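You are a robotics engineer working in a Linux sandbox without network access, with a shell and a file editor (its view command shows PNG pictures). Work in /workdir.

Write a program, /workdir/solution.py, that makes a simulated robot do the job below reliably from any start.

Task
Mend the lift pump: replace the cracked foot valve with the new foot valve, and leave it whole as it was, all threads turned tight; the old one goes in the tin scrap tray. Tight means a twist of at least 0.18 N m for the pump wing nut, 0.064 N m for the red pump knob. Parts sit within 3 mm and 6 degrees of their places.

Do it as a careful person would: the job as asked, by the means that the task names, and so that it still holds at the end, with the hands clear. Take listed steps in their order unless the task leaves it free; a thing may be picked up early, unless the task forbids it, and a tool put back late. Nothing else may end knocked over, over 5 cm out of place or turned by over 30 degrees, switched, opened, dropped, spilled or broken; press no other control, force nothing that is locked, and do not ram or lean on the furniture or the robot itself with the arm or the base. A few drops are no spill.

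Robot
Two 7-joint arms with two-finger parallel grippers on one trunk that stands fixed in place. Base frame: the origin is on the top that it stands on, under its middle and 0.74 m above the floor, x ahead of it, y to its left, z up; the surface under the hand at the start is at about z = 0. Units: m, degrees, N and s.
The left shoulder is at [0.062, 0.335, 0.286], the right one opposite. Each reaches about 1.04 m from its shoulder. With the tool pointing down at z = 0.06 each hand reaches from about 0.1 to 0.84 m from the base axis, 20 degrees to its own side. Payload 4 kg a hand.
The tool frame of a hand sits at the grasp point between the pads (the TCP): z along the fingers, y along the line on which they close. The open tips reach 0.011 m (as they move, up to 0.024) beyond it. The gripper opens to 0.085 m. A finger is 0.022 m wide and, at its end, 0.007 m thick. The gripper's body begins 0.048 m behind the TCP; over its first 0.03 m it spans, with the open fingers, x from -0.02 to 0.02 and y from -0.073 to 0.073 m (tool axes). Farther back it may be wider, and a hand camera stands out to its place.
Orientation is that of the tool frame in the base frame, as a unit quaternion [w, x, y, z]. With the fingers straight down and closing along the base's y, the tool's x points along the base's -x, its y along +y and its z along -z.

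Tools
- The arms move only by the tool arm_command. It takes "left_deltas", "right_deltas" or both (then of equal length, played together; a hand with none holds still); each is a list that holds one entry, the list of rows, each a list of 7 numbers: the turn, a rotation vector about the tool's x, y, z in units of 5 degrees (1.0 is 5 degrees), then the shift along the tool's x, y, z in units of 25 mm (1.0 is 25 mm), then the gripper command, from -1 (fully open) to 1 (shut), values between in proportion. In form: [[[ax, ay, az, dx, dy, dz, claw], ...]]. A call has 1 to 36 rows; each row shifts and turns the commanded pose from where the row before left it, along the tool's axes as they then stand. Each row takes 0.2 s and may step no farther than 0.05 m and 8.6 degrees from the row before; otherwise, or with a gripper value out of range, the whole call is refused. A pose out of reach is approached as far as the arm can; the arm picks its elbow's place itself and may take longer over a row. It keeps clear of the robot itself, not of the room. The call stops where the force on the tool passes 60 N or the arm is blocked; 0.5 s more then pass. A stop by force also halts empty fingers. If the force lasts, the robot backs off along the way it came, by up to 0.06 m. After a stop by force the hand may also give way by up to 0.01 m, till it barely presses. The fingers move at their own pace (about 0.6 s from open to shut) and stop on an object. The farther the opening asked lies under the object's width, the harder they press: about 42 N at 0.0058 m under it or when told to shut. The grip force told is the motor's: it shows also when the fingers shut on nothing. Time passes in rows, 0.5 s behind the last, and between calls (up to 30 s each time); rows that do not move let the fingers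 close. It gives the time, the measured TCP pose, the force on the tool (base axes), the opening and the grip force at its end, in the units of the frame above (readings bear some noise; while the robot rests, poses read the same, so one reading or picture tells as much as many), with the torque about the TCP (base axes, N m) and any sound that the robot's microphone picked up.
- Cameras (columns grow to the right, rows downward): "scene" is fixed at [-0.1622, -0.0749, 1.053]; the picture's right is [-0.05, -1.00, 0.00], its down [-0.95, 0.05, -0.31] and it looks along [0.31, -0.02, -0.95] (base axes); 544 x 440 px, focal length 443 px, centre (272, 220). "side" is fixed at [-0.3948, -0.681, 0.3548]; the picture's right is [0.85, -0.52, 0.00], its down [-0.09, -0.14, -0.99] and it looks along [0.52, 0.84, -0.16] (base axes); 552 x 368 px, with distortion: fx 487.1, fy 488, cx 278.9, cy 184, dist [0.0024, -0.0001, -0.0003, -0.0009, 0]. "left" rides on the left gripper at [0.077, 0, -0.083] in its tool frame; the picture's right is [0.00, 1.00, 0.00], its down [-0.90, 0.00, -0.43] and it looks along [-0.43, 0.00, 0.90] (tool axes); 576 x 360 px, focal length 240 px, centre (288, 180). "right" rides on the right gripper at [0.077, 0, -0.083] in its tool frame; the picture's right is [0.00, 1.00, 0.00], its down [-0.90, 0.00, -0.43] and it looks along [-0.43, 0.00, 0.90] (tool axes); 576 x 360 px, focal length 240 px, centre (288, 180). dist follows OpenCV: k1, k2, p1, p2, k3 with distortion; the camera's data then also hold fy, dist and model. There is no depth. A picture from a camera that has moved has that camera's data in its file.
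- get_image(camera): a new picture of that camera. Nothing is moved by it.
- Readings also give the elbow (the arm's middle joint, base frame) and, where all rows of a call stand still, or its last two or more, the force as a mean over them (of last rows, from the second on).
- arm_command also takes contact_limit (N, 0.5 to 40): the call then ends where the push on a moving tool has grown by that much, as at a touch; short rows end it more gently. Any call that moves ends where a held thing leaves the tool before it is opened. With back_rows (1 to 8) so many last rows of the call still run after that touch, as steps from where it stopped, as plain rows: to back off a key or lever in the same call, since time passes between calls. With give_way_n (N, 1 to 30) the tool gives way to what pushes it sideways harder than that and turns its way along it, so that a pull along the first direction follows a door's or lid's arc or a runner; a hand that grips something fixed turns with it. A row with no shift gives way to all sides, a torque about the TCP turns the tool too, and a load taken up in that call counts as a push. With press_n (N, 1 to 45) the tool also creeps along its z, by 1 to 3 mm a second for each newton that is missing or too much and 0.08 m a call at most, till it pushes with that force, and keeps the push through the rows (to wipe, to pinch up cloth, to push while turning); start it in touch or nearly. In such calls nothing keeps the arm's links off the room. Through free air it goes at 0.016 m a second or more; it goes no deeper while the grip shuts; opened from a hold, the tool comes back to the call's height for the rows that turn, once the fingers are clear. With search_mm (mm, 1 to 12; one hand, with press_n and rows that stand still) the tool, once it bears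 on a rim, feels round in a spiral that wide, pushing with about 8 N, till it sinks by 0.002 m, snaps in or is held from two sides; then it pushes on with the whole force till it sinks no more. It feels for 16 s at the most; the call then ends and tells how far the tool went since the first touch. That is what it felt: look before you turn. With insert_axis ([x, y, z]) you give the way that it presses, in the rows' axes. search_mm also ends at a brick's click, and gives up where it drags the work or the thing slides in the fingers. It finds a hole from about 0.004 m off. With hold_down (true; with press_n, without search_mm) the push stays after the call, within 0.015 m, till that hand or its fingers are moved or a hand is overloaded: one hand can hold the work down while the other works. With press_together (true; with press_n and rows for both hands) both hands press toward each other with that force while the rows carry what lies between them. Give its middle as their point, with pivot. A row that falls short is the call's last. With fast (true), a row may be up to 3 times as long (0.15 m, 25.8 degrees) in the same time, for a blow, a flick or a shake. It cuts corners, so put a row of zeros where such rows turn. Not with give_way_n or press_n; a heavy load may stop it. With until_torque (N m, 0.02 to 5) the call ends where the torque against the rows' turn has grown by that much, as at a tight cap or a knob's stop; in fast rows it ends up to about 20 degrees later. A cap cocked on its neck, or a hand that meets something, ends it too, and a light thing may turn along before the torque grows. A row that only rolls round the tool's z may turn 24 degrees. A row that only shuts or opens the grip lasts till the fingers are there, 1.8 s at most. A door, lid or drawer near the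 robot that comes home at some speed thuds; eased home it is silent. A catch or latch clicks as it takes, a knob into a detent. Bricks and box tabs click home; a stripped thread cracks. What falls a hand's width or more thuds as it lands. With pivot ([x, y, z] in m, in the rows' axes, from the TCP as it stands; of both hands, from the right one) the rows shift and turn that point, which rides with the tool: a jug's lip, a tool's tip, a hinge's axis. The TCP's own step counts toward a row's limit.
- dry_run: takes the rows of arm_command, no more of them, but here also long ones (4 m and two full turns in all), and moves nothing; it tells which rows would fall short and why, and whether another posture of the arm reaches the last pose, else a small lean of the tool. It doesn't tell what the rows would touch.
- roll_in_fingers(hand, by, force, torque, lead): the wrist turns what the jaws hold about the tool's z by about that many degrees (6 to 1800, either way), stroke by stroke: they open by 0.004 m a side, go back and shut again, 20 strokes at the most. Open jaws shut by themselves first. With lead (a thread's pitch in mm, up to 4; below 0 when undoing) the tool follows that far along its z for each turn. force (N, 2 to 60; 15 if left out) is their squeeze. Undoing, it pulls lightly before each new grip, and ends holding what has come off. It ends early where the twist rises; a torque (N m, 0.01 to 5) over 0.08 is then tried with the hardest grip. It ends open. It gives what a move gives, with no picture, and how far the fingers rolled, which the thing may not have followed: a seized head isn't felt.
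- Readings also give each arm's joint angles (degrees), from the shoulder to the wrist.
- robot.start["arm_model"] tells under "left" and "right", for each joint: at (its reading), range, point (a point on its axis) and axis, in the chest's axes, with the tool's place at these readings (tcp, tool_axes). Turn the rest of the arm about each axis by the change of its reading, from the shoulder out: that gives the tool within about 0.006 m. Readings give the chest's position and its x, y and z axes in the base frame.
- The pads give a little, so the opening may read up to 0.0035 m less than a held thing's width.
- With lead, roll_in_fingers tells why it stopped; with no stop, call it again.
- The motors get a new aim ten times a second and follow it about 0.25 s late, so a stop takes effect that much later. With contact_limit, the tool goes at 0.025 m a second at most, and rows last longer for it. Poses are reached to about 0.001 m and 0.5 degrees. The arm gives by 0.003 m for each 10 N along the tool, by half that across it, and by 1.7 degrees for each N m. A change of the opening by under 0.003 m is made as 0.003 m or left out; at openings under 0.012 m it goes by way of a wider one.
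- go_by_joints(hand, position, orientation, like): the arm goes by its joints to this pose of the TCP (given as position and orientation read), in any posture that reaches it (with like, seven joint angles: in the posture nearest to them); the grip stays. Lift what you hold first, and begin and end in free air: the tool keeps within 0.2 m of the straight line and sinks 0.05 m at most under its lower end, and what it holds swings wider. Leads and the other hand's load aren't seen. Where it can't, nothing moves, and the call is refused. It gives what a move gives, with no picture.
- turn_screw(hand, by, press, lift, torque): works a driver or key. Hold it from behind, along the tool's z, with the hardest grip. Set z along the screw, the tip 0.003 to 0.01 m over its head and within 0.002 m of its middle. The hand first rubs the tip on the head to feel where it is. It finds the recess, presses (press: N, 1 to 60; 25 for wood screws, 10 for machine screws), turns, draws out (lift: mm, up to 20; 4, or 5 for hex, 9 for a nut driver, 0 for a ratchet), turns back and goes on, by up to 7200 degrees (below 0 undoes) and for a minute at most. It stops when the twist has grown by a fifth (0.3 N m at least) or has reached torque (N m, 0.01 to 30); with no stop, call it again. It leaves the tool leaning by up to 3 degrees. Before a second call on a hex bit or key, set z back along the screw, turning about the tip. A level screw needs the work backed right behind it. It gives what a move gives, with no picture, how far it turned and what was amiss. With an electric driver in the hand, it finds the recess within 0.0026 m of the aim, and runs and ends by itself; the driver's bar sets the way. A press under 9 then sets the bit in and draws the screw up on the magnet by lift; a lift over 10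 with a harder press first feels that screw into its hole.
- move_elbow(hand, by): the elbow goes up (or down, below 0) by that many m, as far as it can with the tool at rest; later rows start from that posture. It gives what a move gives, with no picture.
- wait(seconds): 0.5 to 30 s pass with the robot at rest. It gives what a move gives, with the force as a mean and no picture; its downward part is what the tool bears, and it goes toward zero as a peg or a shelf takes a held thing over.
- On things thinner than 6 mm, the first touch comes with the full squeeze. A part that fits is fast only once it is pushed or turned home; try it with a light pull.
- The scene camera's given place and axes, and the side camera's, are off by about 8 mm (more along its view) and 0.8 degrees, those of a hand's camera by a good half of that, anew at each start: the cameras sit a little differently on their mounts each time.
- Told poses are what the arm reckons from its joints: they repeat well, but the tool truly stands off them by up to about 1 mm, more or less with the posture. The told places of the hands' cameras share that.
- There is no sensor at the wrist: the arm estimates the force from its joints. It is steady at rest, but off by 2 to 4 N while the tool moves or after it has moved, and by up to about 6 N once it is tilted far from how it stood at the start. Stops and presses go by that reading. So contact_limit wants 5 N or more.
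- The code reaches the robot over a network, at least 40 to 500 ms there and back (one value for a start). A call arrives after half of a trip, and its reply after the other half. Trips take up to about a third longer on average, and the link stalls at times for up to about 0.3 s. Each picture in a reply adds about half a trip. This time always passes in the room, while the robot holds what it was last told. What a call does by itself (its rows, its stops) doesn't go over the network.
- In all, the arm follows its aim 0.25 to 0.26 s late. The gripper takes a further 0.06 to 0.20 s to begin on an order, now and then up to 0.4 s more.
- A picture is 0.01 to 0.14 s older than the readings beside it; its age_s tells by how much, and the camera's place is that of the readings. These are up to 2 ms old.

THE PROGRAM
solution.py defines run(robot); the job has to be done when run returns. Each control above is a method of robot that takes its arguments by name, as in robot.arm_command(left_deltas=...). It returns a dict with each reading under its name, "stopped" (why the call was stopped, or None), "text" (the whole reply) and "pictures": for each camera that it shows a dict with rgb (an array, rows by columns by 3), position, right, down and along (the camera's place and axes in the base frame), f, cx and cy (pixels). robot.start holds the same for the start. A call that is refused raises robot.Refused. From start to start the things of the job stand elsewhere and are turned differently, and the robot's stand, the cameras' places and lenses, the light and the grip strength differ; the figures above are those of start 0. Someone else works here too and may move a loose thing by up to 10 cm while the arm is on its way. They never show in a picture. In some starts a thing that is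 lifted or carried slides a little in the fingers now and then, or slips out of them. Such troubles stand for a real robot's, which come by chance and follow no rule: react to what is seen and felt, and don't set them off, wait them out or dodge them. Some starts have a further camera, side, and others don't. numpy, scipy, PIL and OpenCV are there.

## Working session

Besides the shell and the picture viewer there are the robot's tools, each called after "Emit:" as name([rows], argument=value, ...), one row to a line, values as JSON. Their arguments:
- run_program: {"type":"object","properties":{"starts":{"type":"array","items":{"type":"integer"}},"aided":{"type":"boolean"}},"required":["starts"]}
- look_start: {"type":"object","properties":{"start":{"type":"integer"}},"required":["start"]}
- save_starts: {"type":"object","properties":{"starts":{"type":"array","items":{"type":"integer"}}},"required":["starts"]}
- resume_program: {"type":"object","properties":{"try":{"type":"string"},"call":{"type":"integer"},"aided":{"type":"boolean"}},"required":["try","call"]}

Start 0 reads:
time_s: 0.0
left_position: [0.3655, 0.0881, 0.3555]
left_orientation: [0.0, 0.001, 1.0, 0.0]
left_wrist_force: [-0.1, 0.0, 0.0]
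left_ft_torque: [0.0, 0.0, -0.02]
left_finger_gap: 0.0851
left_grasp_force: 0.0
left_joint angles: [24.8, 11.4, -16.8, 85.3, 3.3, 83.8, 138.4]
left_elbow: [0.1359, 0.301, 0.6993]
right_position: [0.3289, -0.1823, 0.4074]
right_orientation: [0.0, 0.0, 1.0, 0.0]
right_wrist_force: [-0.4, -0.1, 0.0]
right_ft_torque: [0.02, -0.05, 0.02]
right_finger_gap: 0.0851
right_grasp_force: 0.0
right_joint angles: [27.5, -1.0, -1.0, 89.1, 0.0, 91.9, 151.5]
right_elbow: [0.0558, -0.3379, 0.707]
chest position: [0.0001, -0.0001, 0.2857]
chest axes: [[1.0, -0.0004, 0.0], [0.0004, 1.0, 0.0], [0.0, 0.0, 1.0]]
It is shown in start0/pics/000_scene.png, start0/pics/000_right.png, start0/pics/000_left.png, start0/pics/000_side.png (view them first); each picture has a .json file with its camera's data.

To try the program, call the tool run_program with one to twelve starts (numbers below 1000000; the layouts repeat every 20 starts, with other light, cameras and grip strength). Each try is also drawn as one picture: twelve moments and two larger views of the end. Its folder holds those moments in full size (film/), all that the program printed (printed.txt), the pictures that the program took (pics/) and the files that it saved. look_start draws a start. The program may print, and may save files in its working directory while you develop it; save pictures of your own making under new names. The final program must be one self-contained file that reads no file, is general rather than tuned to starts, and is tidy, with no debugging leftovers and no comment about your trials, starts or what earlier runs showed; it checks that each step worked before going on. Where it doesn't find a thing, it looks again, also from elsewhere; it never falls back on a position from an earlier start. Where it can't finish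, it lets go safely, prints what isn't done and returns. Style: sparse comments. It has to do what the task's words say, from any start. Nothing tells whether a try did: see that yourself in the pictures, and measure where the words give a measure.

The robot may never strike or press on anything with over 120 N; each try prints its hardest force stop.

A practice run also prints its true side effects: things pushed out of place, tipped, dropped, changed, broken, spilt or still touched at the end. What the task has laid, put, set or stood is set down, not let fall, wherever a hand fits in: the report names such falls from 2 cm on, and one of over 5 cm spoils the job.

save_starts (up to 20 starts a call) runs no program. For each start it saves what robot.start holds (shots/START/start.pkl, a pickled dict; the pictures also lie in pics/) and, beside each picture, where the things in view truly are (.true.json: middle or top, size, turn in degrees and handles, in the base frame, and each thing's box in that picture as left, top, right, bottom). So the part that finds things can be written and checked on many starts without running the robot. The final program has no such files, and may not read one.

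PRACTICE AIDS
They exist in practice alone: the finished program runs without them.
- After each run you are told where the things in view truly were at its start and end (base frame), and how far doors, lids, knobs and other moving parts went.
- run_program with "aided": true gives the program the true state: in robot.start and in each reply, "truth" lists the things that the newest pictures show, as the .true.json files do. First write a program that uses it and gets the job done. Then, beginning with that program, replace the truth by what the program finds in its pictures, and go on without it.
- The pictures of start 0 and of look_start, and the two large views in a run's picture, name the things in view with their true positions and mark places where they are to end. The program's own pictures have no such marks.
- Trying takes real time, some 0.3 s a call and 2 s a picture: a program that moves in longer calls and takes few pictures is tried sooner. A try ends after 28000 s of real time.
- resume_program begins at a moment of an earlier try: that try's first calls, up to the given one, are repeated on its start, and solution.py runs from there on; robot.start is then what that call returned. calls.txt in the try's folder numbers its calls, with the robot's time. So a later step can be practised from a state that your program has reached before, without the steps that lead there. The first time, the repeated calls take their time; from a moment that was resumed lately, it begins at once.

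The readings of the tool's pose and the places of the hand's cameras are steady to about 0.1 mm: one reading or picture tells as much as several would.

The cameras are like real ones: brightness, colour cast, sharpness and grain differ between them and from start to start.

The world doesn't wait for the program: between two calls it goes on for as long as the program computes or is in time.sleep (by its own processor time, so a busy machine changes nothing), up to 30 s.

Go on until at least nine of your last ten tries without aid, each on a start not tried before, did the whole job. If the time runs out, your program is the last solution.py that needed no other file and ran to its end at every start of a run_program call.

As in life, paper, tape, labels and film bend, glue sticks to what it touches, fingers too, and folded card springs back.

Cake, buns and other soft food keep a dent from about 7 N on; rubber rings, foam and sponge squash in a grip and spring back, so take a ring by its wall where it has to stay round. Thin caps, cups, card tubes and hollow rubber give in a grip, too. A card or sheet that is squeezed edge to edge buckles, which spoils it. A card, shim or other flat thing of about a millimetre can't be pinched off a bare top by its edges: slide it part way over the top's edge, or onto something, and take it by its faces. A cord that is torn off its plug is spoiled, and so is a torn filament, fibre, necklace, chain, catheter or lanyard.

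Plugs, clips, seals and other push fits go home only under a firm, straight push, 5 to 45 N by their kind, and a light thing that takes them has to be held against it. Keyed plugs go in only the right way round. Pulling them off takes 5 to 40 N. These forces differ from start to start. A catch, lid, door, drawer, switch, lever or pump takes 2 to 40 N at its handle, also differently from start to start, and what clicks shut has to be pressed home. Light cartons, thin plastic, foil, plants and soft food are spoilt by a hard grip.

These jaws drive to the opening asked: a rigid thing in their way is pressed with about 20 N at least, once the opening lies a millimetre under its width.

```bash
cd /workdir; ls -laR . | head -50; cat start0/pics/*.json; nproc; free -g; python3 -V; pip list 2>/dev/null
```

```text
.:
total 16
drwxr-xr-x  4 agent agent 4096 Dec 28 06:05 .
drwxr-xr-x 22 root  root  4096 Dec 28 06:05 ..
drwxr-xr-x  2 agent agent 4096 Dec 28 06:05 pics
drwxr-xr-x  3 agent agent 4096 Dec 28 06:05 start0

./pics:
total 8
drwxr-xr-x 2 agent agent 4096 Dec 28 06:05 .
drwxr-xr-x 4 agent agent 4096 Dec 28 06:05 ..

./start0:
total 12
drwxr-xr-x 3 agent agent 4096 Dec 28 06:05 .
drwxr-xr-x 4 agent agent 4096 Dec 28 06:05 ..
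drwxr-xr-x 2 agent agent 4096 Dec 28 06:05 pics

./start0/pics:
total 1216
drwxr-xr-x 2 agent agent   4096 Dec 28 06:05 .
drwxr-xr-x 3 agent agent   4096 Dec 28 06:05 ..
-rw-r--r-- 1 agent agent    197 Jan  1  1970 000_left.json
-rw-r--r-- 1 agent agent 319129 Jan  1  1970 000_left.png
-rw-r--r-- 1 agent agent    197 Jan  1  1970 000_right.json
-rw-r--r-- 1 agent agent 252889 Jan  1  1970 000_right.png
-rw-r--r-- 1 agent agent    200 Jan  1  1970 000_scene.json
-rw-r--r-- 1 agent agent 391676 Jan  1  1970 000_scene.png
-rw-r--r-- 1 agent agent    277 Jan  1  1970 000_side.json
-rw-r--r-- 1 agent agent 252984 Jan  1  1970 000_side.png
{"position": [0.2882, 0.0877, 0.4385], "right": [0.0017, 1.0, -0.0007], "down": [0.9031, -0.0012, 0.4294], "along": [0.4294, -0.0014, -0.9031], "f": 240.5, "cx": 288.0, "cy": 180.0, "age_s": 0.094}{"position": [0.2526, -0.1821, 0.491], "right": [0.0011, 1.0, -0.0003], "down": [0.9029, -0.0008, 0.4297], "along": [0.4297, -0.0008, -0.9029], "f": 240.5, "cx": 288.0, "cy": 180.0, "age_s": 0.099}{"position": [-0.1622, -0.0749, 1.053], "right": [-0.0513, -0.9987, 0.0], "down": [-0.9496, 0.0488, -0.3097], "along": [0.3093, -0.0159, -0.9508], "f": 442.6, "cx": 272.0, "cy": 220.0, "age_s": 0.103}{"position": [-0.3948, -0.681, 0.3548], "right": [0.8517, -0.524, 0.0], "down": [-0.0859, -0.1396, -0.9865], "along": [0.5169, 0.8402, -0.164], "f": 487.1, "cx": 278.9, "cy": 184.0, "fy": 488.0, "dist": [0.0024, -0.0001, -0.0003, -0.0009, 0], "model": "radial", "age_s": 0.083}2
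               total        used        free      shared  buff/cache   available
Mem:               3           0           3           0           0           3
Swap:              0           0           0
Python 3.13.15
```

View /workdir/start0/pics/000_scene.png

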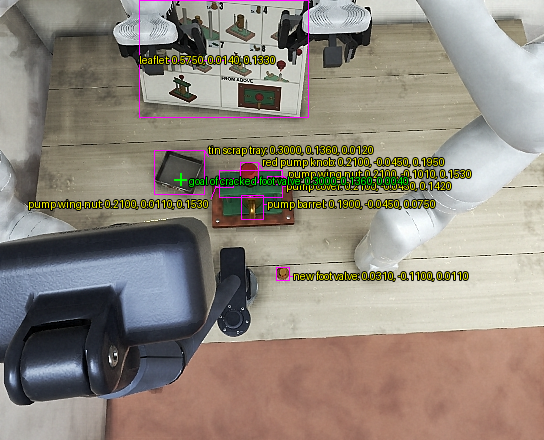

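View /workdir/start0/pics/000_right.png

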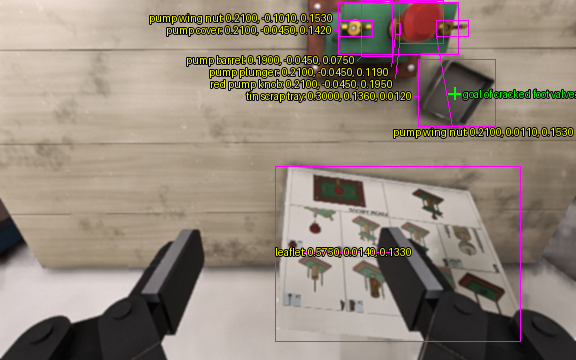

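View /workdir/start0/pics/000_left.png

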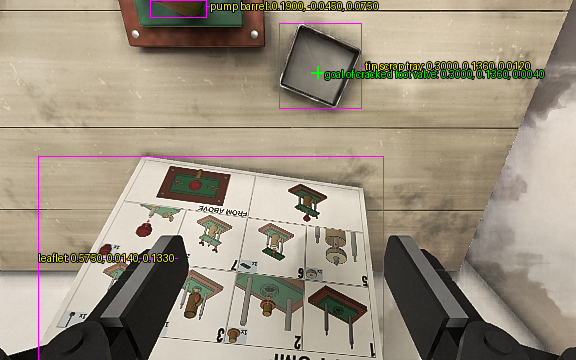

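View /workdir/start0/pics/000_side.png

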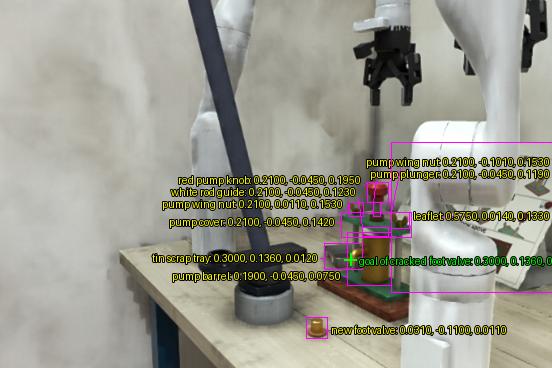

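Emit:
save_starts(starts=[0,1,2,3,4,5,6,7,8,9,10,11,12,13,14,15,16,17,18,19])

```text
shots/0: start.pkl, pics/000_scene.true.json, pics/000_right.true.json, pics/000_left.true.json, pics/000_side.true.json
shots/1: start.pkl, pics/000_scene.true.json, pics/000_right.true.json, pics/000_left.true.json, pics/000_side.true.json
shots/2: start.pkl, pics/000_scene.true.json, pics/000_right.true.json, pics/000_left.true.json, pics/000_side.true.json
shots/3: start.pkl, pics/000_scene.true.json, pics/000_right.true.json, pics/000_left.true.json, pics/000_side.true.json
shots/4: start.pkl, pics/000_scene.true.json, pics/000_right.true.json, pics/000_left.true.json, pics/000_side.true.json
shots/5: start.pkl, pics/000_scene.true.json, pics/000_right.true.json, pics/000_left.true.json, pics/000_side.true.json
shots/6: start.pkl, pics/000_scene.true.json, pics/000_right.true.json, pics/000_left.true.json, pics/000_side.true.json
shots/7: start.pkl, pics/000_scene.true.json, pics/000_right.true.json, pics/000_left.true.json, pics/000_side.true.json
shots/8: start.pkl, pics/000_scene.true.json, pics/000_right.true.json, pics/000_left.true.json, pics/000_side.true.json
shots/9: start.pkl, pics/000_scene.true.json, pics/000_right.true.json, pics/000_left.true.json, pics/000_side.true.json
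shots/10: start.pkl, pics/000_scene.true.json, pics/000_right.true.json, pics/000_left.true.json, pics/000_side.true.json
shots/11: start.pkl, pics/000_scene.true.json, pics/000_right.true.json, pics/000_left.true.json, pics/000_side.true.json
shots/12: start.pkl, pics/000_scene.true.json, pics/000_right.true.json, pics/000_left.true.json, pics/000_side.true.json
shots/13: start.pkl, pics/000_scene.true.json, pics/000_right.true.json, pics/000_left.true.json, pics/000_side.true.json
shots/14: start.pkl, pics/000_scene.true.json, pics/000_right.true.json, pics/000_left.true.json, pics/000_side.true.json
shots/15: start.pkl, pics/000_scene.true.json, pics/000_right.true.json, pics/000_left.true.json, pics/000_side.true.json
shots/16: start.pkl, pics/000_scene.true.json, pics/000_right.true.json, pics/000_left.true.json, pics/000_side.true.json
shots/17: start.pkl, pics/000_scene.true.json, pics/000_right.true.json, pics/000_left.true.json, pics/000_side.true.json
shots/18: start.pkl, pics/000_scene.true.json, pics/000_right.true.json, pics/000_left.true.json, pics/000_side.true.json
shots/19: start.pkl, pics/000_scene.true.json, pics/000_right.true.json, pics/000_left.true.json, pics/000_side.true.json
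```

```bash
cd /workdir; ls shots/0 shots/0/pics; for f in shots/0/pics/*.true.json; do echo $f; cat $f; echo; done; python3 -c "
import pickle
d=pickle.load(open('shots/0/start.pkl','rb'))
for k,v in d.items():
    if k=='pictures': print(k,{c:list(p.keys()) for c,p in v.items()})
    else: print(k,v)
"
```

```text
shots/0:
pics
start.pkl

shots/0/pics:
000_left.json
000_left.png
000_left.true.json
000_right.json
000_right.png
000_right.true.json
000_scene.json
000_scene.png
000_scene.true.json
000_side.json
000_side.png
000_side.true.json
shots/0/pics/000_left.true.json
{"time_s": 0.0, "things": [{"name": "new foot valve", "centre": [0.031, -0.11, 0.011], "size": [0.032, 0.032, 0.022], "yaw": -149.0, "tilt": 0, "foot_top_z": [0.0, 0.022]}, {"name": "pump barrel", "centre": [0.19, -0.045, 0.075], "size": [0.05, 0.088, 0.09], "yaw": -90.0, "tilt": 0, "foot_top_z": [0.03, 0.12], "box": [150, 0, 206, 17]}, {"name": "pump plunger", "centre": [0.21, -0.045, 0.119], "size": [0.042, 0.041, 0.134], "yaw": -90.0, "tilt": 0, "foot_top_z": [0.052, 0.186]}, {"name": "white rod guide", "centre": [0.21, -0.045, 0.123], "size": [0.05, 0.049, 0.018], "yaw": -90.0, "tilt": 0, "foot_top_z": [0.114, 0.132]}, {"name": "pump cover", "centre": [0.21, -0.045, 0.142], "size": [0.138, 0.054, 0.02], "yaw": -90.0, "tilt": 0, "foot_top_z": [0.132, 0.152]}, {"name": "pump wing nut", "centre": [0.21, 0.011, 0.153], "size": [0.038, 0.015, 0.022], "yaw": -90.0, "tilt": 0, "foot_top_z": [0.142, 0.164]}, {"name": "pump wing nut", "centre": [0.21, -0.101, 0.153], "size": [0.038, 0.015, 0.022], "yaw": -90.0, "tilt": 0, "foot_top_z": [0.142, 0.164]}, {"name": "red pump knob", "centre": [0.21, -0.045, 0.195], "size": [0.038, 0.038, 0.031], "yaw": -90.0, "tilt": 0, "foot_top_z": [0.179, 0.21]}, {"name": "tin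 scrap tray", "top": [0.3, 0.136, 0.004], "size": [0.09, 0.08], "yaw": -111.0}, {"name": "leaflet", "centre": [0.575, 0.014, 0.133], "size": [0.42, 0.193, 0.265], "yaw": -99.0, "tilt": 0, "foot_top_z": [0.0, 0.265], "box": [38, 156, 383, 360]}, {"name": "tin scrap tray", "centre": [0.3, 0.136, 0.012], "size": [0.1, 0.09, 0.024], "yaw": -111.0, "tilt": 0, "foot_top_z": [0.0, 0.024], "box": [279, 23, 361, 108]}]}
shots/0/pics/000_right.true.json
{"time_s": 0.0, "things": [{"name": "new foot valve", "centre": [0.031, -0.11, 0.011], "size": [0.032, 0.032, 0.022], "yaw": -149.0, "tilt": 0, "foot_top_z": [0.0, 0.022]}, {"name": "pump barrel", "centre": [0.19, -0.045, 0.075], "size": [0.05, 0.088, 0.09], "yaw": -90.0, "tilt": 0, "foot_top_z": [0.03, 0.12], "box": [361, 0, 392, 56]}, {"name": "pump plunger", "centre": [0.21, -0.045, 0.119], "size": [0.042, 0.041, 0.134], "yaw": -90.0, "tilt": 0, "foot_top_z": [0.052, 0.186], "box": [395, 23, 400, 34]}, {"name": "white rod guide", "centre": [0.21, -0.045, 0.123], "size": [0.05, 0.049, 0.018], "yaw": -90.0, "tilt": 0, "foot_top_z": [0.114, 0.132]}, {"name": "pump cover", "centre": [0.21, -0.045, 0.142], "size": [0.138, 0.054, 0.02], "yaw": -90.0, "tilt": 0, "foot_top_z": [0.132, 0.152], "box": [338, 2, 458, 54]}, {"name": "pump wing nut", "centre": [0.21, 0.011, 0.153], "size": [0.038, 0.015, 0.022], "yaw": -90.0, "tilt": 0, "foot_top_z": [0.142, 0.164], "box": [436, 20, 468, 36]}, {"name": "pump wing nut", "centre": [0.21, -0.101, 0.153], "size": [0.038, 0.015, 0.022], "yaw": -90.0, "tilt": 0, "foot_top_z": [0.142, 0.164], "box": [339, 20, 372, 36]}, {"name": "red pump knob", "centre": [0.21, -0.045, 0.195], "size": [0.038, 0.038, 0.031], "yaw": -90.0, "tilt": 0, "foot_top_z": [0.179, 0.21], "box": [399, 0, 443, 43]}, {"name": "tin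 scrap tray", "top": [0.3, 0.136, 0.004], "size": [0.09, 0.08], "yaw": -111.0}, {"name": "leaflet", "centre": [0.575, 0.014, 0.133], "size": [0.42, 0.193, 0.265], "yaw": -99.0, "tilt": 0, "foot_top_z": [0.0, 0.265], "box": [275, 166, 520, 341]}, {"name": "tin scrap tray", "centre": [0.3, 0.136, 0.012], "size": [0.1, 0.09, 0.024], "yaw": -111.0, "tilt": 0, "foot_top_z": [0.0, 0.024], "box": [418, 59, 495, 126]}]}
shots/0/pics/000_scene.true.json
{"time_s": 0.0, "things": [{"name": "new foot valve", "centre": [0.031, -0.11, 0.011], "size": [0.032, 0.032, 0.022], "yaw": -149.0, "tilt": 0, "foot_top_z": [0.0, 0.022], "box": [276, 267, 289, 280]}, {"name": "pump barrel", "centre": [0.19, -0.045, 0.075], "size": [0.05, 0.088, 0.09], "yaw": -90.0, "tilt": 0, "foot_top_z": [0.03, 0.12], "box": [241, 195, 263, 219]}, {"name": "pump plunger", "centre": [0.21, -0.045, 0.119], "size": [0.042, 0.041, 0.134], "yaw": -90.0, "tilt": 0, "foot_top_z": [0.052, 0.186]}, {"name": "white rod guide", "centre": [0.21, -0.045, 0.123], "size": [0.05, 0.049, 0.018], "yaw": -90.0, "tilt": 0, "foot_top_z": [0.114, 0.132]}, {"name": "pump cover", "centre": [0.21, -0.045, 0.142], "size": [0.138, 0.054, 0.02], "yaw": -90.0, "tilt": 0, "foot_top_z": [0.132, 0.152], "box": [219, 170, 282, 197]}, {"name": "pump wing nut", "centre": [0.21, 0.011, 0.153], "size": [0.038, 0.015, 0.022], "yaw": -90.0, "tilt": 0, "foot_top_z": [0.142, 0.164], "box": [215, 178, 233, 187]}, {"name": "pump wing nut", "centre": [0.21, -0.101, 0.153], "size": [0.038, 0.015, 0.022], "yaw": -90.0, "tilt": 0, "foot_top_z": [0.142, 0.164], "box": [267, 176, 284, 184]}, {"name": "red pump knob", "centre": [0.21, -0.045, 0.195], "size": [0.038, 0.038, 0.031], "yaw": -90.0, "tilt": 0, "foot_top_z": [0.179, 0.21], "box": [240, 162, 258, 182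]}, {"name": "tin scrap tray", "top": [0.3, 0.136, 0.004], "size": [0.09, 0.08], "yaw": -111.0}, {"name": "leaflet", "centre": [0.575, 0.014, 0.133], "size": [0.42, 0.193, 0.265], "yaw": -99.0, "tilt": 0, "foot_top_z": [0.0, 0.265], "box": [139, 0, 308, 117]}, {"name": "tin scrap tray", "centre": [0.3, 0.136, 0.012], "size": [0.1, 0.09, 0.024], "yaw": -111.0, "tilt": 0, "foot_top_z": [0.0, 0.024], "box": [154, 150, 204, 194]}]}
shots/0/pics/000_side.true.json
{"time_s": 0.0, "things": [{"name": "new foot valve", "centre": [0.031, -0.11, 0.011], "size": [0.032, 0.032, 0.022], "yaw": -149.0, "tilt": 0, "foot_top_z": [0.0, 0.022], "box": [306, 317, 327, 338]}, {"name": "pump barrel", "centre": [0.19, -0.045, 0.075], "size": [0.05, 0.088, 0.09], "yaw": -90.0, "tilt": 0, "foot_top_z": [0.03, 0.12], "box": [347, 232, 391, 285]}, {"name": "pump plunger", "centre": [0.21, -0.045, 0.119], "size": [0.042, 0.041, 0.134], "yaw": -90.0, "tilt": 0, "foot_top_z": [0.052, 0.186], "box": [373, 202, 380, 216]}, {"name": "white rod guide", "centre": [0.21, -0.045, 0.123], "size": [0.05, 0.049, 0.018], "yaw": -90.0, "tilt": 0, "foot_top_z": [0.114, 0.132], "box": [362, 227, 388, 236]}, {"name": "pump cover", "centre": [0.21, -0.045, 0.142], "size": [0.138, 0.054, 0.02], "yaw": -90.0, "tilt": 0, "foot_top_z": [0.132, 0.152], "box": [341, 212, 411, 237]}, {"name": "pump wing nut", "centre": [0.21, 0.011, 0.153], "size": [0.038, 0.015, 0.022], "yaw": -90.0, "tilt": 0, "foot_top_z": [0.142, 0.164], "box": [349, 202, 363, 216]}, {"name": "pump wing nut", "centre": [0.21, -0.101, 0.153], "size": [0.038, 0.015, 0.022], "yaw": -90.0, "tilt": 0, "foot_top_z": [0.142, 0.164], "box": [391, 212, 409, 228]}, {"name": "red pump knob", "centre": [0.21, -0.045, 0.195], "size": [0.038, 0.038, 0.031], "yaw":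 -90.0, "tilt": 0, "foot_top_z": [0.179, 0.21], "box": [367, 182, 388, 202]}, {"name": "tin scrap tray", "top": [0.3, 0.136, 0.004], "size": [0.09, 0.08], "yaw": -111.0}, {"name": "leaflet", "centre": [0.575, 0.014, 0.133], "size": [0.42, 0.193, 0.265], "yaw": -99.0, "tilt": 0, "foot_top_z": [0.0, 0.265], "box": [391, 142, 558, 292]}, {"name": "tin scrap tray", "centre": [0.3, 0.136, 0.012], "size": [0.1, 0.09, 0.024], "yaw": -111.0, "tilt": 0, "foot_top_z": [0.0, 0.024], "box": [324, 243, 362, 269]}]}
stopped None
text time_s: 0.0
left_position: [0.3655, 0.0881, 0.3555]
left_orientation: [0.0, 0.001, 1.0, 0.0]
left_wrist_force: [-0.1, 0.0, 0.0]
left_ft_torque: [0.0, 0.0, -0.02]
left_finger_gap: 0.0851
left_grasp_force: 0.0
left_joint angles: [24.8, 11.4, -16.8, 85.3, 3.3, 83.8, 138.4]
left_elbow: [0.1359, 0.301, 0.6993]
right_position: [0.3289, -0.1823, 0.4074]
right_orientation: [0.0, 0.0, 1.0, 0.0]
right_wrist_force: [-0.4, -0.1, 0.0]
right_ft_torque: [0.02, -0.05, 0.02]
right_finger_gap: 0.0851
right_grasp_force: 0.0
right_joint angles: [27.5, -1.0, -1.0, 89.1, 0.0, 91.9, 151.5]
right_elbow: [0.0558, -0.3379, 0.707]
chest position: [0.0001, -0.0001, 0.2857]
chest axes: [[1.0, -0.0004, 0.0], [0.0004, 1.0, 0.0], [0.0, 0.0, 1.0]]
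time_s 0.0
left_position [0.3655, 0.0881, 0.3555]
left_orientation [0.0, 0.001, 1.0, 0.0]
left_wrist_force [-0.1, 0.0, 0.0]
left_ft_torque [0.0, 0.0, -0.02]
left_finger_gap 0.0851
left_grasp_force 0.0
left_joint angles [24.8, 11.4, -16.8, 85.3, 3.3, 83.8, 138.4]
left_elbow [0.1359, 0.301, 0.6993]
right_position [0.3289, -0.1823, 0.4074]
right_orientation [0.0, 0.0, 1.0, 0.0]
right_wrist_force [-0.4, -0.1, 0.0]
right_ft_torque [0.02, -0.05, 0.02]
right_finger_gap 0.0851
right_grasp_force 0.0
right_joint angles [27.5, -1.0, -1.0, 89.1, 0.0, 91.9, 151.5]
right_elbow [0.0558, -0.3379, 0.707]
chest position [0.0001, -0.0001, 0.2857]
chest axes [[1.0, -0.0004, 0.0], [0.0004, 1.0, 0.0], [0.0, 0.0, 1.0]]
pictures {'scene': ['position', 'right', 'down', 'along', 'f', 'cx', 'cy', 'age_s', 'rgb'], 'right': ['position', 'right', 'down', 'along', 'f', 'cx', 'cy', 'age_s', 'rgb'], 'left': ['position', 'right', 'down', 'along', 'f', 'cx', 'cy', 'age_s', 'rgb'], 'side': ['position', 'right', 'down', 'along', 'f', 'cx', 'cy', 'fy', 'dist', 'model', 'age_s', 'rgb']}
arm_model {'left': {'at': [24.75, 11.42, -16.82, 85.26, 3.27, 83.8, 138.44], 'range': [[-175.0, 175.0], [-126.0, 126.0], [-175.0, 175.0], [2.0, 145.0], [-175.0, 175.0], [-117.0, 117.0], [-175.0, 175.0]], 'point': [[0.06, 0.33, -0.1283], [0.0623, 0.3349, 0.0], [0.1027, 0.3232, 0.2063], [0.1364, 0.301, 0.4128], [0.2871, 0.1586, 0.3907], [0.3657, 0.0886, 0.3793], [0.3655, 0.0884, 0.2119]], 'axis': [[0.0, 0.0, -1.0], [0.4187, 0.9081, 0.0], [0.1797, -0.0829, 0.9802], [0.6583, 0.7506, -0.0573], [0.7433, -0.6602, -0.1078], [0.664, 0.7477, -0.0006], [-0.0003, -0.0005, -1.0]], 'slides': [False, False, False, False, False, False, False], 'tcp': [0.3655, 0.0883, 0.0698], 'tool_axes': [[-1.0, 0.0007, 0.0003], [0.0007, 1.0, -0.0005], [-0.0003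, -0.0005, -1.0]]}, 'right': {'at': [27.48, -0.98, -1.0, 89.09, -0.03, 91.91, 151.52], 'range': [[-175.0, 175.0], [-126.0, 126.0], [-175.0, 175.0], [2.0, 145.0], [-175.0, 175.0], [-117.0, 117.0], [-175.0, 175.0]], 'point': [[0.06, -0.33, -0.1283], [0.0625, -0.3348, 0.0], [0.0622, -0.3421, 0.2104], [0.056, -0.3381, 0.4207], [0.2361, -0.2332, 0.4276], [0.3291, -0.1825, 0.4311], [0.3289, -0.1824, 0.2636]], 'axis': [[0.0, 0.0, 1.0], [-0.4614, 0.8872, 0.0], [0.0151, 0.0079, -0.9999], [-0.4769, 0.879, -0.0003], [-0.8785, -0.4766, -0.033], [-0.4769, 0.879, 0.0003], [0.0005, -0.0001, 1.0]], 'slides': [False, False, False, False, False, False, False], 'tcp': [0.3288, -0.1824, 0.1216], 'tool_axes': [[-1.0, -0.0001, 0.0005], [-0.0001, 1.0, 0.0001], [-0.0005, 0.0001, -1.0]]}}
```

```bash
cd /workdir; cat > summ.py <<'E'
import pickle, json, glob
for s in range(20):
    d=pickle.load(open(f'shots/{s}/start.pkl','rb'))
    print('==',s,list(d['pictures']),d['left_position'],d['right_position'],d['chest position'], d['left_orientation'], d['right_orientation'])
    for c,p in d['pictures'].items():
        print('    cam',c,p['rgb'].shape,p['position'],p['f'],p['along'],p.get('dist'))
    t=json.load(open(f'shots/{s}/pics/000_scene.true.json'))['things']
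    for o in t:
        print('   ',o['name'],o.get('centre',o.get('top')),o['size'],o['yaw'],o.get('box'))
E
python3 summ.py | head -130
```

```text
== 0 ['scene', 'right', 'left', 'side'] [0.3655, 0.0881, 0.3555] [0.3289, -0.1823, 0.4074] [0.0001, -0.0001, 0.2857] [0.0, 0.001, 1.0, 0.0] [0.0, 0.0, 1.0, 0.0]
    cam scene (440, 544, 3) [-0.1622 -0.0749  1.053 ] 442.6 [ 0.3093 -0.0159 -0.9508] None
    cam right (360, 576, 3) [ 0.2526 -0.1821  0.491 ] 240.5 [ 4.297e-01 -8.000e-04 -9.029e-01] None
    cam left (360, 576, 3) [0.2882 0.0877 0.4385] 240.5 [ 0.4294 -0.0014 -0.9031] None
    cam side (368, 552, 3) [-0.3948 -0.681   0.3548] 487.1 [ 0.5169  0.8402 -0.164 ] [ 0.0024 -0.0001 -0.0003 -0.0009  0.    ]
    new foot valve [0.031, -0.11, 0.011] [0.032, 0.032, 0.022] -149.0 [276, 267, 289, 280]
    pump barrel [0.19, -0.045, 0.075] [0.05, 0.088, 0.09] -90.0 [241, 195, 263, 219]
    pump plunger [0.21, -0.045, 0.119] [0.042, 0.041, 0.134] -90.0 None
    white rod guide [0.21, -0.045, 0.123] [0.05, 0.049, 0.018] -90.0 None
    pump cover [0.21, -0.045, 0.142] [0.138, 0.054, 0.02] -90.0 [219, 170, 282, 197]
    pump wing nut [0.21, 0.011, 0.153] [0.038, 0.015, 0.022] -90.0 [215, 178, 233, 187]
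    pump wing nut [0.21, -0.101, 0.153] [0.038, 0.015, 0.022] -90.0 [267, 176, 284, 184]
    red pump knob [0.21, -0.045, 0.195] [0.038, 0.038, 0.031] -90.0 [240, 162, 258, 182]
    tin scrap tray [0.3, 0.136, 0.004] [0.09, 0.08] -111.0 None
    leaflet [0.575, 0.014, 0.133] [0.42, 0.193, 0.265] -99.0 [139, 0, 308, 117]
    tin scrap tray [0.3, 0.136, 0.012] [0.1, 0.09, 0.024] -111.0 [154, 150, 204, 194]
== 1 ['scene', 'right', 'left', 'side'] [0.4649, 0.2817, 0.3456] [0.3731, -0.0529, 0.3626] [-0.0001, 0.0001, 0.286] [0.001, 0.0, 1.0, 0.0] [0.002, 0.001, 1.0, 0.001]
    cam scene (440, 544, 3) [0.078  0.0232 1.0323] 471.3 [ 0.1997  0.1218 -0.9723] None
    cam right (360, 576, 3) [ 0.2962 -0.053   0.4462] 240.5 [ 4.336e-01  1.000e-04 -9.011e-01] None
    cam left (360, 576, 3) [0.3873 0.2816 0.4286] 240.5 [ 0.4321 -0.0013 -0.9017] None
    cam side (368, 552, 3) [-0.4361 -0.4219  0.3804] 481.5 [ 0.7489  0.6344 -0.1918] [ 0.0024 -0.0001 -0.0003 -0.0009  0.    ]
    new foot valve [0.295, -0.184, 0.011] [0.032, 0.032, 0.022] 110.0 [396, 287, 411, 302]
    pump barrel [0.19, 0.055, 0.075] [0.05, 0.088, 0.09] -90.0 [270, 270, 292, 294]
    pump plunger [0.21, 0.055, 0.119] [0.042, 0.041, 0.134] -90.0 None
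    white rod guide [0.21, 0.055, 0.123] [0.05, 0.049, 0.018] -90.0 None
    pump cover [0.21, 0.055, 0.142] [0.138, 0.054, 0.02] -90.0 [252, 230, 329, 292]
    pump wing nut [0.21, 0.111, 0.153] [0.038, 0.015, 0.022] -90.0 [256, 238, 274, 250]
    pump wing nut [0.21, -0.001, 0.153] [0.038, 0.015, 0.022] -90.0 [308, 269, 326, 281]
    red pump knob [0.21, 0.055, 0.195] [0.038, 0.038, 0.031] -90.0 [281, 245, 303, 267]
    tin scrap tray [0.182, 0.245, 0.004] [0.09, 0.08] -101.0 None
    leaflet [0.532, 0.06, 0.133] [0.42, 0.193, 0.265] -105.0 [264, 3, 496, 243]
    tin scrap tray [0.182, 0.245, 0.012] [0.1, 0.09, 0.024] -101.0 [176, 206, 237, 266]
== 2 ['scene', 'right', 'left', 'side'] [0.3655, 0.089, 0.3653] [0.3109, -0.2127, 0.4046] [0.0001, 0.0001, 0.2858] [0.0, 0.0, 1.0, 0.0] [-0.001, 0.002, 1.0, 0.001]
    cam scene (440, 544, 3) [-0.0177 -0.0133  1.0668] 482.5 [ 0.1367 -0.0226 -0.9904] None
    cam right (360, 576, 3) [ 0.2342 -0.2121  0.4881] 240.5 [ 4.292e-01  6.000e-04 -9.032e-01] None
    cam left (360, 576, 3) [0.2885 0.0883 0.4484] 240.5 [ 4.296e-01  3.000e-04 -9.030e-01] None
    cam side (368, 552, 3) [ 0.6199 -0.6989  0.5771] 395.6 [-0.5184  0.6872 -0.5089] [ 0.0024 -0.0001 -0.0003 -0.0009  0.    ]
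    new foot valve [0.287, -0.381, 0.011] [0.032, 0.032, 0.022] 31.0 [404, 118, 419, 132]
    pump barrel [0.19, 0.005, 0.075] [0.05, 0.088, 0.09] -90.0 [239, 185, 262, 210]
    pump plunger [0.21, 0.005, 0.119] [0.042, 0.041, 0.134] -90.0 None
    white rod guide [0.21, 0.005, 0.123] [0.05, 0.049, 0.018] -90.0 None
    pump cover [0.21, 0.005, 0.142] [0.138, 0.054, 0.02] -90.0 [210, 154, 284, 193]
    pump wing nut [0.21, 0.061, 0.153] [0.038, 0.015, 0.022] -90.0 [208, 173, 228, 181]
    pump wing nut [0.21, -0.051, 0.153] [0.038, 0.015, 0.022] -90.0 [265, 162, 285, 171]
    red pump knob [0.21, 0.005, 0.195] [0.038, 0.038, 0.031] -90.0 [235, 155, 256, 176]
    tin scrap tray [0.115, 0.208, 0.004] [0.09, 0.08] -97.0 None
    leaflet [0.529, -0.124, 0.133] [0.42, 0.193, 0.265] -94.0 [176, 0, 381, 94]
== 3 ['scene', 'right', 'left', 'side'] [0.3953, 0.3731, 0.4134] [0.3758, -0.0147, 0.3192] [0.0002, 0.0001, 0.2858] [0.0, 0.0, 1.0, 0.001] [0.0, 0.0, 1.0, 0.0]
    cam scene (440, 544, 3) [0.7491 0.2766 1.0422] 522.6 [-0.2415 -0.1917 -0.9513] None
    cam right (360, 576, 3) [ 0.2986 -0.0145  0.4029] 240.5 [ 4.308e-01 -7.000e-04 -9.025e-01] None
    cam left (360, 576, 3) [0.3195 0.3729 0.4967] 240.5 [ 4.295e-01  1.000e-04 -9.030e-01] None
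    cam side (368, 552, 3) [-0.3472  0.1952  0.5198] 444.3 [ 0.9205 -0.0366 -0.3891] [ 0.0024 -0.0001 -0.0003 -0.0009  0.    ]
    new foot valve [0.241, 0.221, 0.011] [0.032, 0.032, 0.022] 2.0 [395, 168, 410, 183]
    pump barrel [0.455, 0.11, 0.075] [0.05, 0.088, 0.09] -180.0 [289, 199, 321, 222]
    pump plunger [0.455, 0.09, 0.119] [0.042, 0.041, 0.134] -180.0 None
    white rod guide [0.455, 0.09, 0.123] [0.05, 0.049, 0.018] -180.0 None
    pump cover [0.455, 0.09, 0.142] [0.138, 0.054, 0.02] -180.0 [260, 154, 329, 226]
    pump wing nut [0.511, 0.09, 0.153] [0.038, 0.015, 0.022] -180.0 [269, 199, 283, 217]
    pump wing nut [0.399, 0.09, 0.153] [0.038, 0.015, 0.022] -180.0 [308, 155, 322, 172]
    red pump knob [0.455, 0.09, 0.195] [0.038, 0.038, 0.031] -180.0 [286, 165, 308, 188]
    tin scrap tray [0.675, 0.173, 0.004] [0.09, 0.08] -170.0 None
    leaflet [0.525, -0.305, 0.133] [0.42, 0.193, 0.265] -174.0 [0, 0, 223, 227]
== 4 ['scene', 'right', 'left', 'side'] [0.4372, 0.4489, 0.352] [0.3768, -0.0022, 0.3196] [-0.0001, 0.0001, 0.2859] [-0.001, 0.0, 1.0, 0.0] [0.0, 0.001, 1.0, 0.001]
    cam scene (440, 544, 3) [-0.0197  0.0786  1.0714] 553.7 [ 0.287  -0.0232 -0.9577] None
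    cam right (360, 576, 3) [ 0.2997 -0.0017  0.4031] 240.5 [ 0.4318 -0.0012 -0.902 ] None
    cam left (360, 576, 3) [0.3613 0.4485 0.4349] 240.5 [ 0.4299 -0.0021 -0.9029] None
    cam side (368, 552, 3) [ 0.1171 -1.0462  0.6194] 497.4 [ 0.1564  0.9194 -0.361 ] [ 0.0024 -0.0001 -0.0003 -0.0009  0.    ]
    new foot valve [0.261, -0.146, 0.011] [0.032, 0.032, 0.022] 106.0 [364, 221, 380, 237]
    pump barrel [0.24, 0.105, 0.075] [0.05, 0.088, 0.09] -90.0 [233, 234, 260, 263]
    pump plunger [0.26, 0.105, 0.119] [0.042, 0.041, 0.134] -90.0 None
    pump cover [0.26, 0.105, 0.142] [0.138, 0.054, 0.02] -90.0 [204, 201, 284, 238]
    pump wing nut [0.26, 0.161, 0.153] [0.038, 0.015, 0.022] -90.0 [200, 215, 222, 225]
    pump wing nut [0.26, 0.049, 0.153] [0.038, 0.015, 0.022] -90.0 [264, 210, 286, 220]
    red pump knob [0.26, 0.105, 0.195] [0.038, 0.038, 0.031] -90.0 [230, 197, 253, 221]
    tin scrap tray [0.222, 0.343, 0.004] [0.09, 0.08] -75.0 None
    leaflet [0.602, -0.002, 0.133] [0.42, 0.193, 0.265] -75.0 [164, 0, 393, 151]
    tin scrap tray [0.222, 0.343, 0.012] [0.1, 0.09, 0.024] -75.0 [95, 236, 158, 296]
== 5 ['scene', 'right', 'left', 'side'] [0.4055, 0.2172, 0.3822] [0.3583, -0.1152, 0.3993] [0.0001, 0.0, 0.2858] [0.0, 0.0, 1.0, 0.0] [0.0, 0.0, 1.0, 0.0]
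    cam scene (440, 544, 3) [-0.0127  0.1186  1.0375] 486.0 [ 0.2199 -0.0475 -0.9744] None
    cam right (360, 576, 3) [ 0.2809 -0.1154  0.4823] 240.5 [ 0.4314  0.0016 -0.9022] None
    cam left (360, 576, 3) [0.3292 0.2178 0.4652] 240.5 [ 0.4307  0.0016 -0.9025] None
    cam side (368, 552, 3) [-0.4445 -0.5062  0.4034] 447.5 [ 0.6898  0.6818 -0.2438] [ 0.0024 -0.0001 -0.0003 -0.0009  0.    ]
    new foot valve [0.063, -0.11, 0.011] [0.032, 0.032, 0.022] -47.0 [358, 264, 373, 279]
    pump barrel [0.19, 0.005, 0.075] [0.05, 0.088, 0.09] -90.0 [286, 213, 310, 239]
    pump plunger [0.21, 0.005, 0.119] [0.042, 0.041, 0.134] -90.0 None
    white rod guide [0.21, 0.005, 0.123] [0.05, 0.049, 0.018] -90.0 None
    pump cover [0.21, 0.005, 0.142] [0.138, 0.054, 0.02] -90.0 [262, 180, 339, 222]
    pump wing nut [0.21, 0.061, 0.153] [0.038, 0.015, 0.022] -90.0 [261, 201, 281, 210]
    pump wing nut [0.21, -0.051, 0.153] [0.038, 0.015, 0.022] -90.0 [320, 188, 340, 198]
    red pump knob [0.21, 0.005, 0.195] [0.038, 0.038, 0.031] -90.0 [291, 181, 313, 203]
    tin scrap tray [0.16, 0.197, 0.004] [0.09, 0.08] -58.0 None
    leaflet [0.505, 0.006, 0.133] [0.42, 0.193, 0.265] -97.0 [146, 0, 373, 142]
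    tin scrap tray [0.16, 0.197, 0.012] [0.1, 0.09, 0.024] -58.0 [182, 227, 245, 289]
== 6 ['scene', 'right', 'left', 'side'] [0.3329, 0.1747, 0.4197] [0.3606, -0.1075, 0.4221] [0.0002, 0.0001, 0.286] [0.0, 0.001, 1.0, 0.0] [0.0, 0.001, 1.0, 0.0]
    cam scene (440, 544, 3) [-0.0044  0.0177  1.0955] 460.8 [ 0.1677 -0.0052 -0.9858] None
    cam right (360, 576, 3) [ 0.2841 -0.1073  0.5057] 240.5 [ 0.4306 -0.0018 -0.9026] None
    cam left (360, 576, 3) [0.2555 0.1739 0.5029] 240.5 [ 0.4295 -0.0021 -0.9031] None
    cam side (368, 552, 3) [-0.5857 -0.8165  0.6912] 497.4 [ 0.6591  0.629  -0.4123] [ 0.0024 -0.0001 -0.0003 -0.0009  0.    ]
    new foot valve [0.073, -0.187, 0.011] [0.032, 0.032, 0.022] 27.0 [349, 258, 362, 271]
    pump barrel [0.19, 0.055, 0.075] [0.05, 0.088, 0.09] -90.0 [242, 210, 263, 231]
    pump plunger [0.21, 0.055, 0.119] [0.042, 0.041, 0.134] -90.0 None
    white rod guide [0.21, 0.055, 0.123] [0.05, 0.049, 0.018] -90.0 None
    pump cover [0.21, 0.055, 0.142] [0.138, 0.054, 0.02] -90.0 [218, 184, 283, 211]
    pump wing nut [0.21, 0.111, 0.153] [0.038, 0.015, 0.022] -90.0 [214, 193, 233, 201]
    pump wing nut [0.21, -0.001, 0.153] [0.038, 0.015, 0.022] -90.0 [268, 192, 286, 200]
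    red pump knob [0.21, 0.055, 0.195] [0.038, 0.038, 0.031] -90.0 [240, 181, 259, 201]
    tin scrap tray [0.315, 0.228, 0.004] [0.09, 0.08] -63.0 None
    tin scrap tray [0.315, 0.228, 0.012] [0.1, 0.09, 0.024] -63.0 [155, 143, 208, 193]
    leaflet [0.62, -0.005, 0.133] [0.42, 0.193, 0.265] -89.0 [177, 0, 354, 91]
== 7 ['scene', 'right', 'left', 'side'] [0.3598, 0.2861, 0.4046] [0.4554, -0.0648, 0.3858] [0.0, 0.0001, 0.2858] [0.001, 0.0, 1.0, 0.0] [0.0, 0.0, 1.0, 0.0]
    cam scene (440, 544, 3) [0.5074 0.4516 1.3871] 604.4 [-0.0084 -0.2162 -0.9763] None
    cam right (360, 576, 3) [ 0.3781 -0.0647  0.4694] 240.5 [ 4.308e-01 -1.000e-04 -9.025e-01] None
    cam left (360, 576, 3) [0.2838 0.2859 0.4876] 240.5 [ 0.4314 -0.0012 -0.9022] None
    cam side (368, 552, 3) [-0.2627  0.2372  0.5609] 497.4 [ 0.8988 -0.1737 -0.4024] [ 0.0024 -0.0001 -0.0003 -0.0009  0.    ]
    new foot valve [0.543, 0.237, 0.011] [0.032, 0.032, 0.022] -44.0 [245, 253, 259, 267]
    pump barrel [0.455, 0.11, 0.075] [0.05, 0.088, 0.09] -180.0 [276, 193, 298, 217]
    pump plunger [0.455, 0.09, 0.119] [0.042, 0.041, 0.134] 180.0 None
    pump cover [0.455, 0.09, 0.142] [0.138, 0.054, 0.02] -180.0 [255, 167, 321, 195]
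    pump wing nut [0.511, 0.09, 0.153] [0.038, 0.015, 0.022] -180.0 [252, 177, 270, 185]
    pump wing nut [0.399, 0.09, 0.153] [0.038, 0.015, 0.022] -180.0 [305, 174, 323, 182]
    red pump knob [0.455, 0.09, 0.195] [0.038, 0.038, 0.031] 180.0 [279, 163, 298, 182]
    tin scrap tray [0.634, 0.019, 0.004] [0.09, 0.08] 171.0 None
    leaflet [0.47, -0.231, 0.133] [0.42, 0.193, 0.265] 178.0 [172, 0, 373, 109]
    tin scrap tray [0.634, 0.019, 0.012] [0.1, 0.09, 0.024] 171.0 [186, 149, 233, 192]
== 8 ['scene', 'right', 'left', 'side'] [0.4173, 0.5148, 0.3782] [0.4601, 0.002, 0.378] [0.0, 0.0001, 0.2858] [0.0, 0.001, 1.0, 0.0] [0.001, 0.0, 1.0, 0.0]
    cam scene (440, 544, 3) [-0.1012  0.0738  1.065 ] 531.7 [ 0.353  -0.017  -0.9355] None
    cam right (360, 576, 3) [0.3829 0.0015 0.4614] 240.5 [ 0.4299 -0.0011 -0.9029] None
    cam left (360, 576, 3) [0.3386 0.5156 0.4606] 240.5 [ 0.4293 -0.0021 -0.9032] None
    cam side (368, 552, 3) [-0.2748 -0.5443  0.5436] 497.4 [ 0.5377  0.766  -0.3522] [ 0.0024 -0.0001 -0.0003 -0.0009  0.    ]
    new foot valve [0.23, -0.228, 0.011] [0.032, 0.032, 0.022] -1.0 [400, 238, 416, 253]Traceback (most recent call last):
  File "/workdir/summ.py", line 6, in <module>
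    print('    cam',c,p['rgb'].shape,p['position'],p['f'],p['along'],p.get('dist'))
    ~~~~~^^^^^^^^^^^^^^^^^^^^^^^^^^^^^^^^^^^^^^^^^^^^^^^^^^^^^^^^^^^^^^^^^^^^^^^^^^
BrokenPipeError: [Errno 32] Broken pipe
```

```bash
cd /workdir; mkdir -p v; cat > mont.py <<'E'
import sys
from PIL import Image, ImageDraw
def mont(files,out,cols,scale=1,labels=None):
    ims=[Image.open(f).convert('RGB') if isinstance(f,str) else f for f in files]
    ims=[i.resize((int(i.width*scale),int(i.height*scale)),Image.LANCZOS) for i in ims]
    w=max(i.width for i in ims);h=max(i.height for i in ims)
    rows=(len(ims)+cols-1)//cols
    M=Image.new('RGB',(w*cols,h*rows))
    for k,i in enumerate(ims):
        M.paste(i,((k%cols)*w,(k//cols)*h))
        ImageDraw.Draw(M).text(((k%cols)*w+3,(k//cols)*h+3),str(labels[k]) if labels else str(k),fill=(255,255,0))
    M.save(out)
if __name__=='__main__':
    mont(sys.argv[4:],sys.argv[1],int(sys.argv[2]),float(sys.argv[3]),[f.split('/')[-1] for f in sys.argv[4:]])
E
python3 -c "
from mont import *
mont([f'shots/{s}/pics/000_scene.png' for s in range(0,12)],'v/scene_a.png',4,0.9)
mont([f'shots/{s}/pics/000_scene.png' for s in range(12,20)],'v/scene_b.png',4,0.9,list(range(12,20)))
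"
```

```text
(no output)
```

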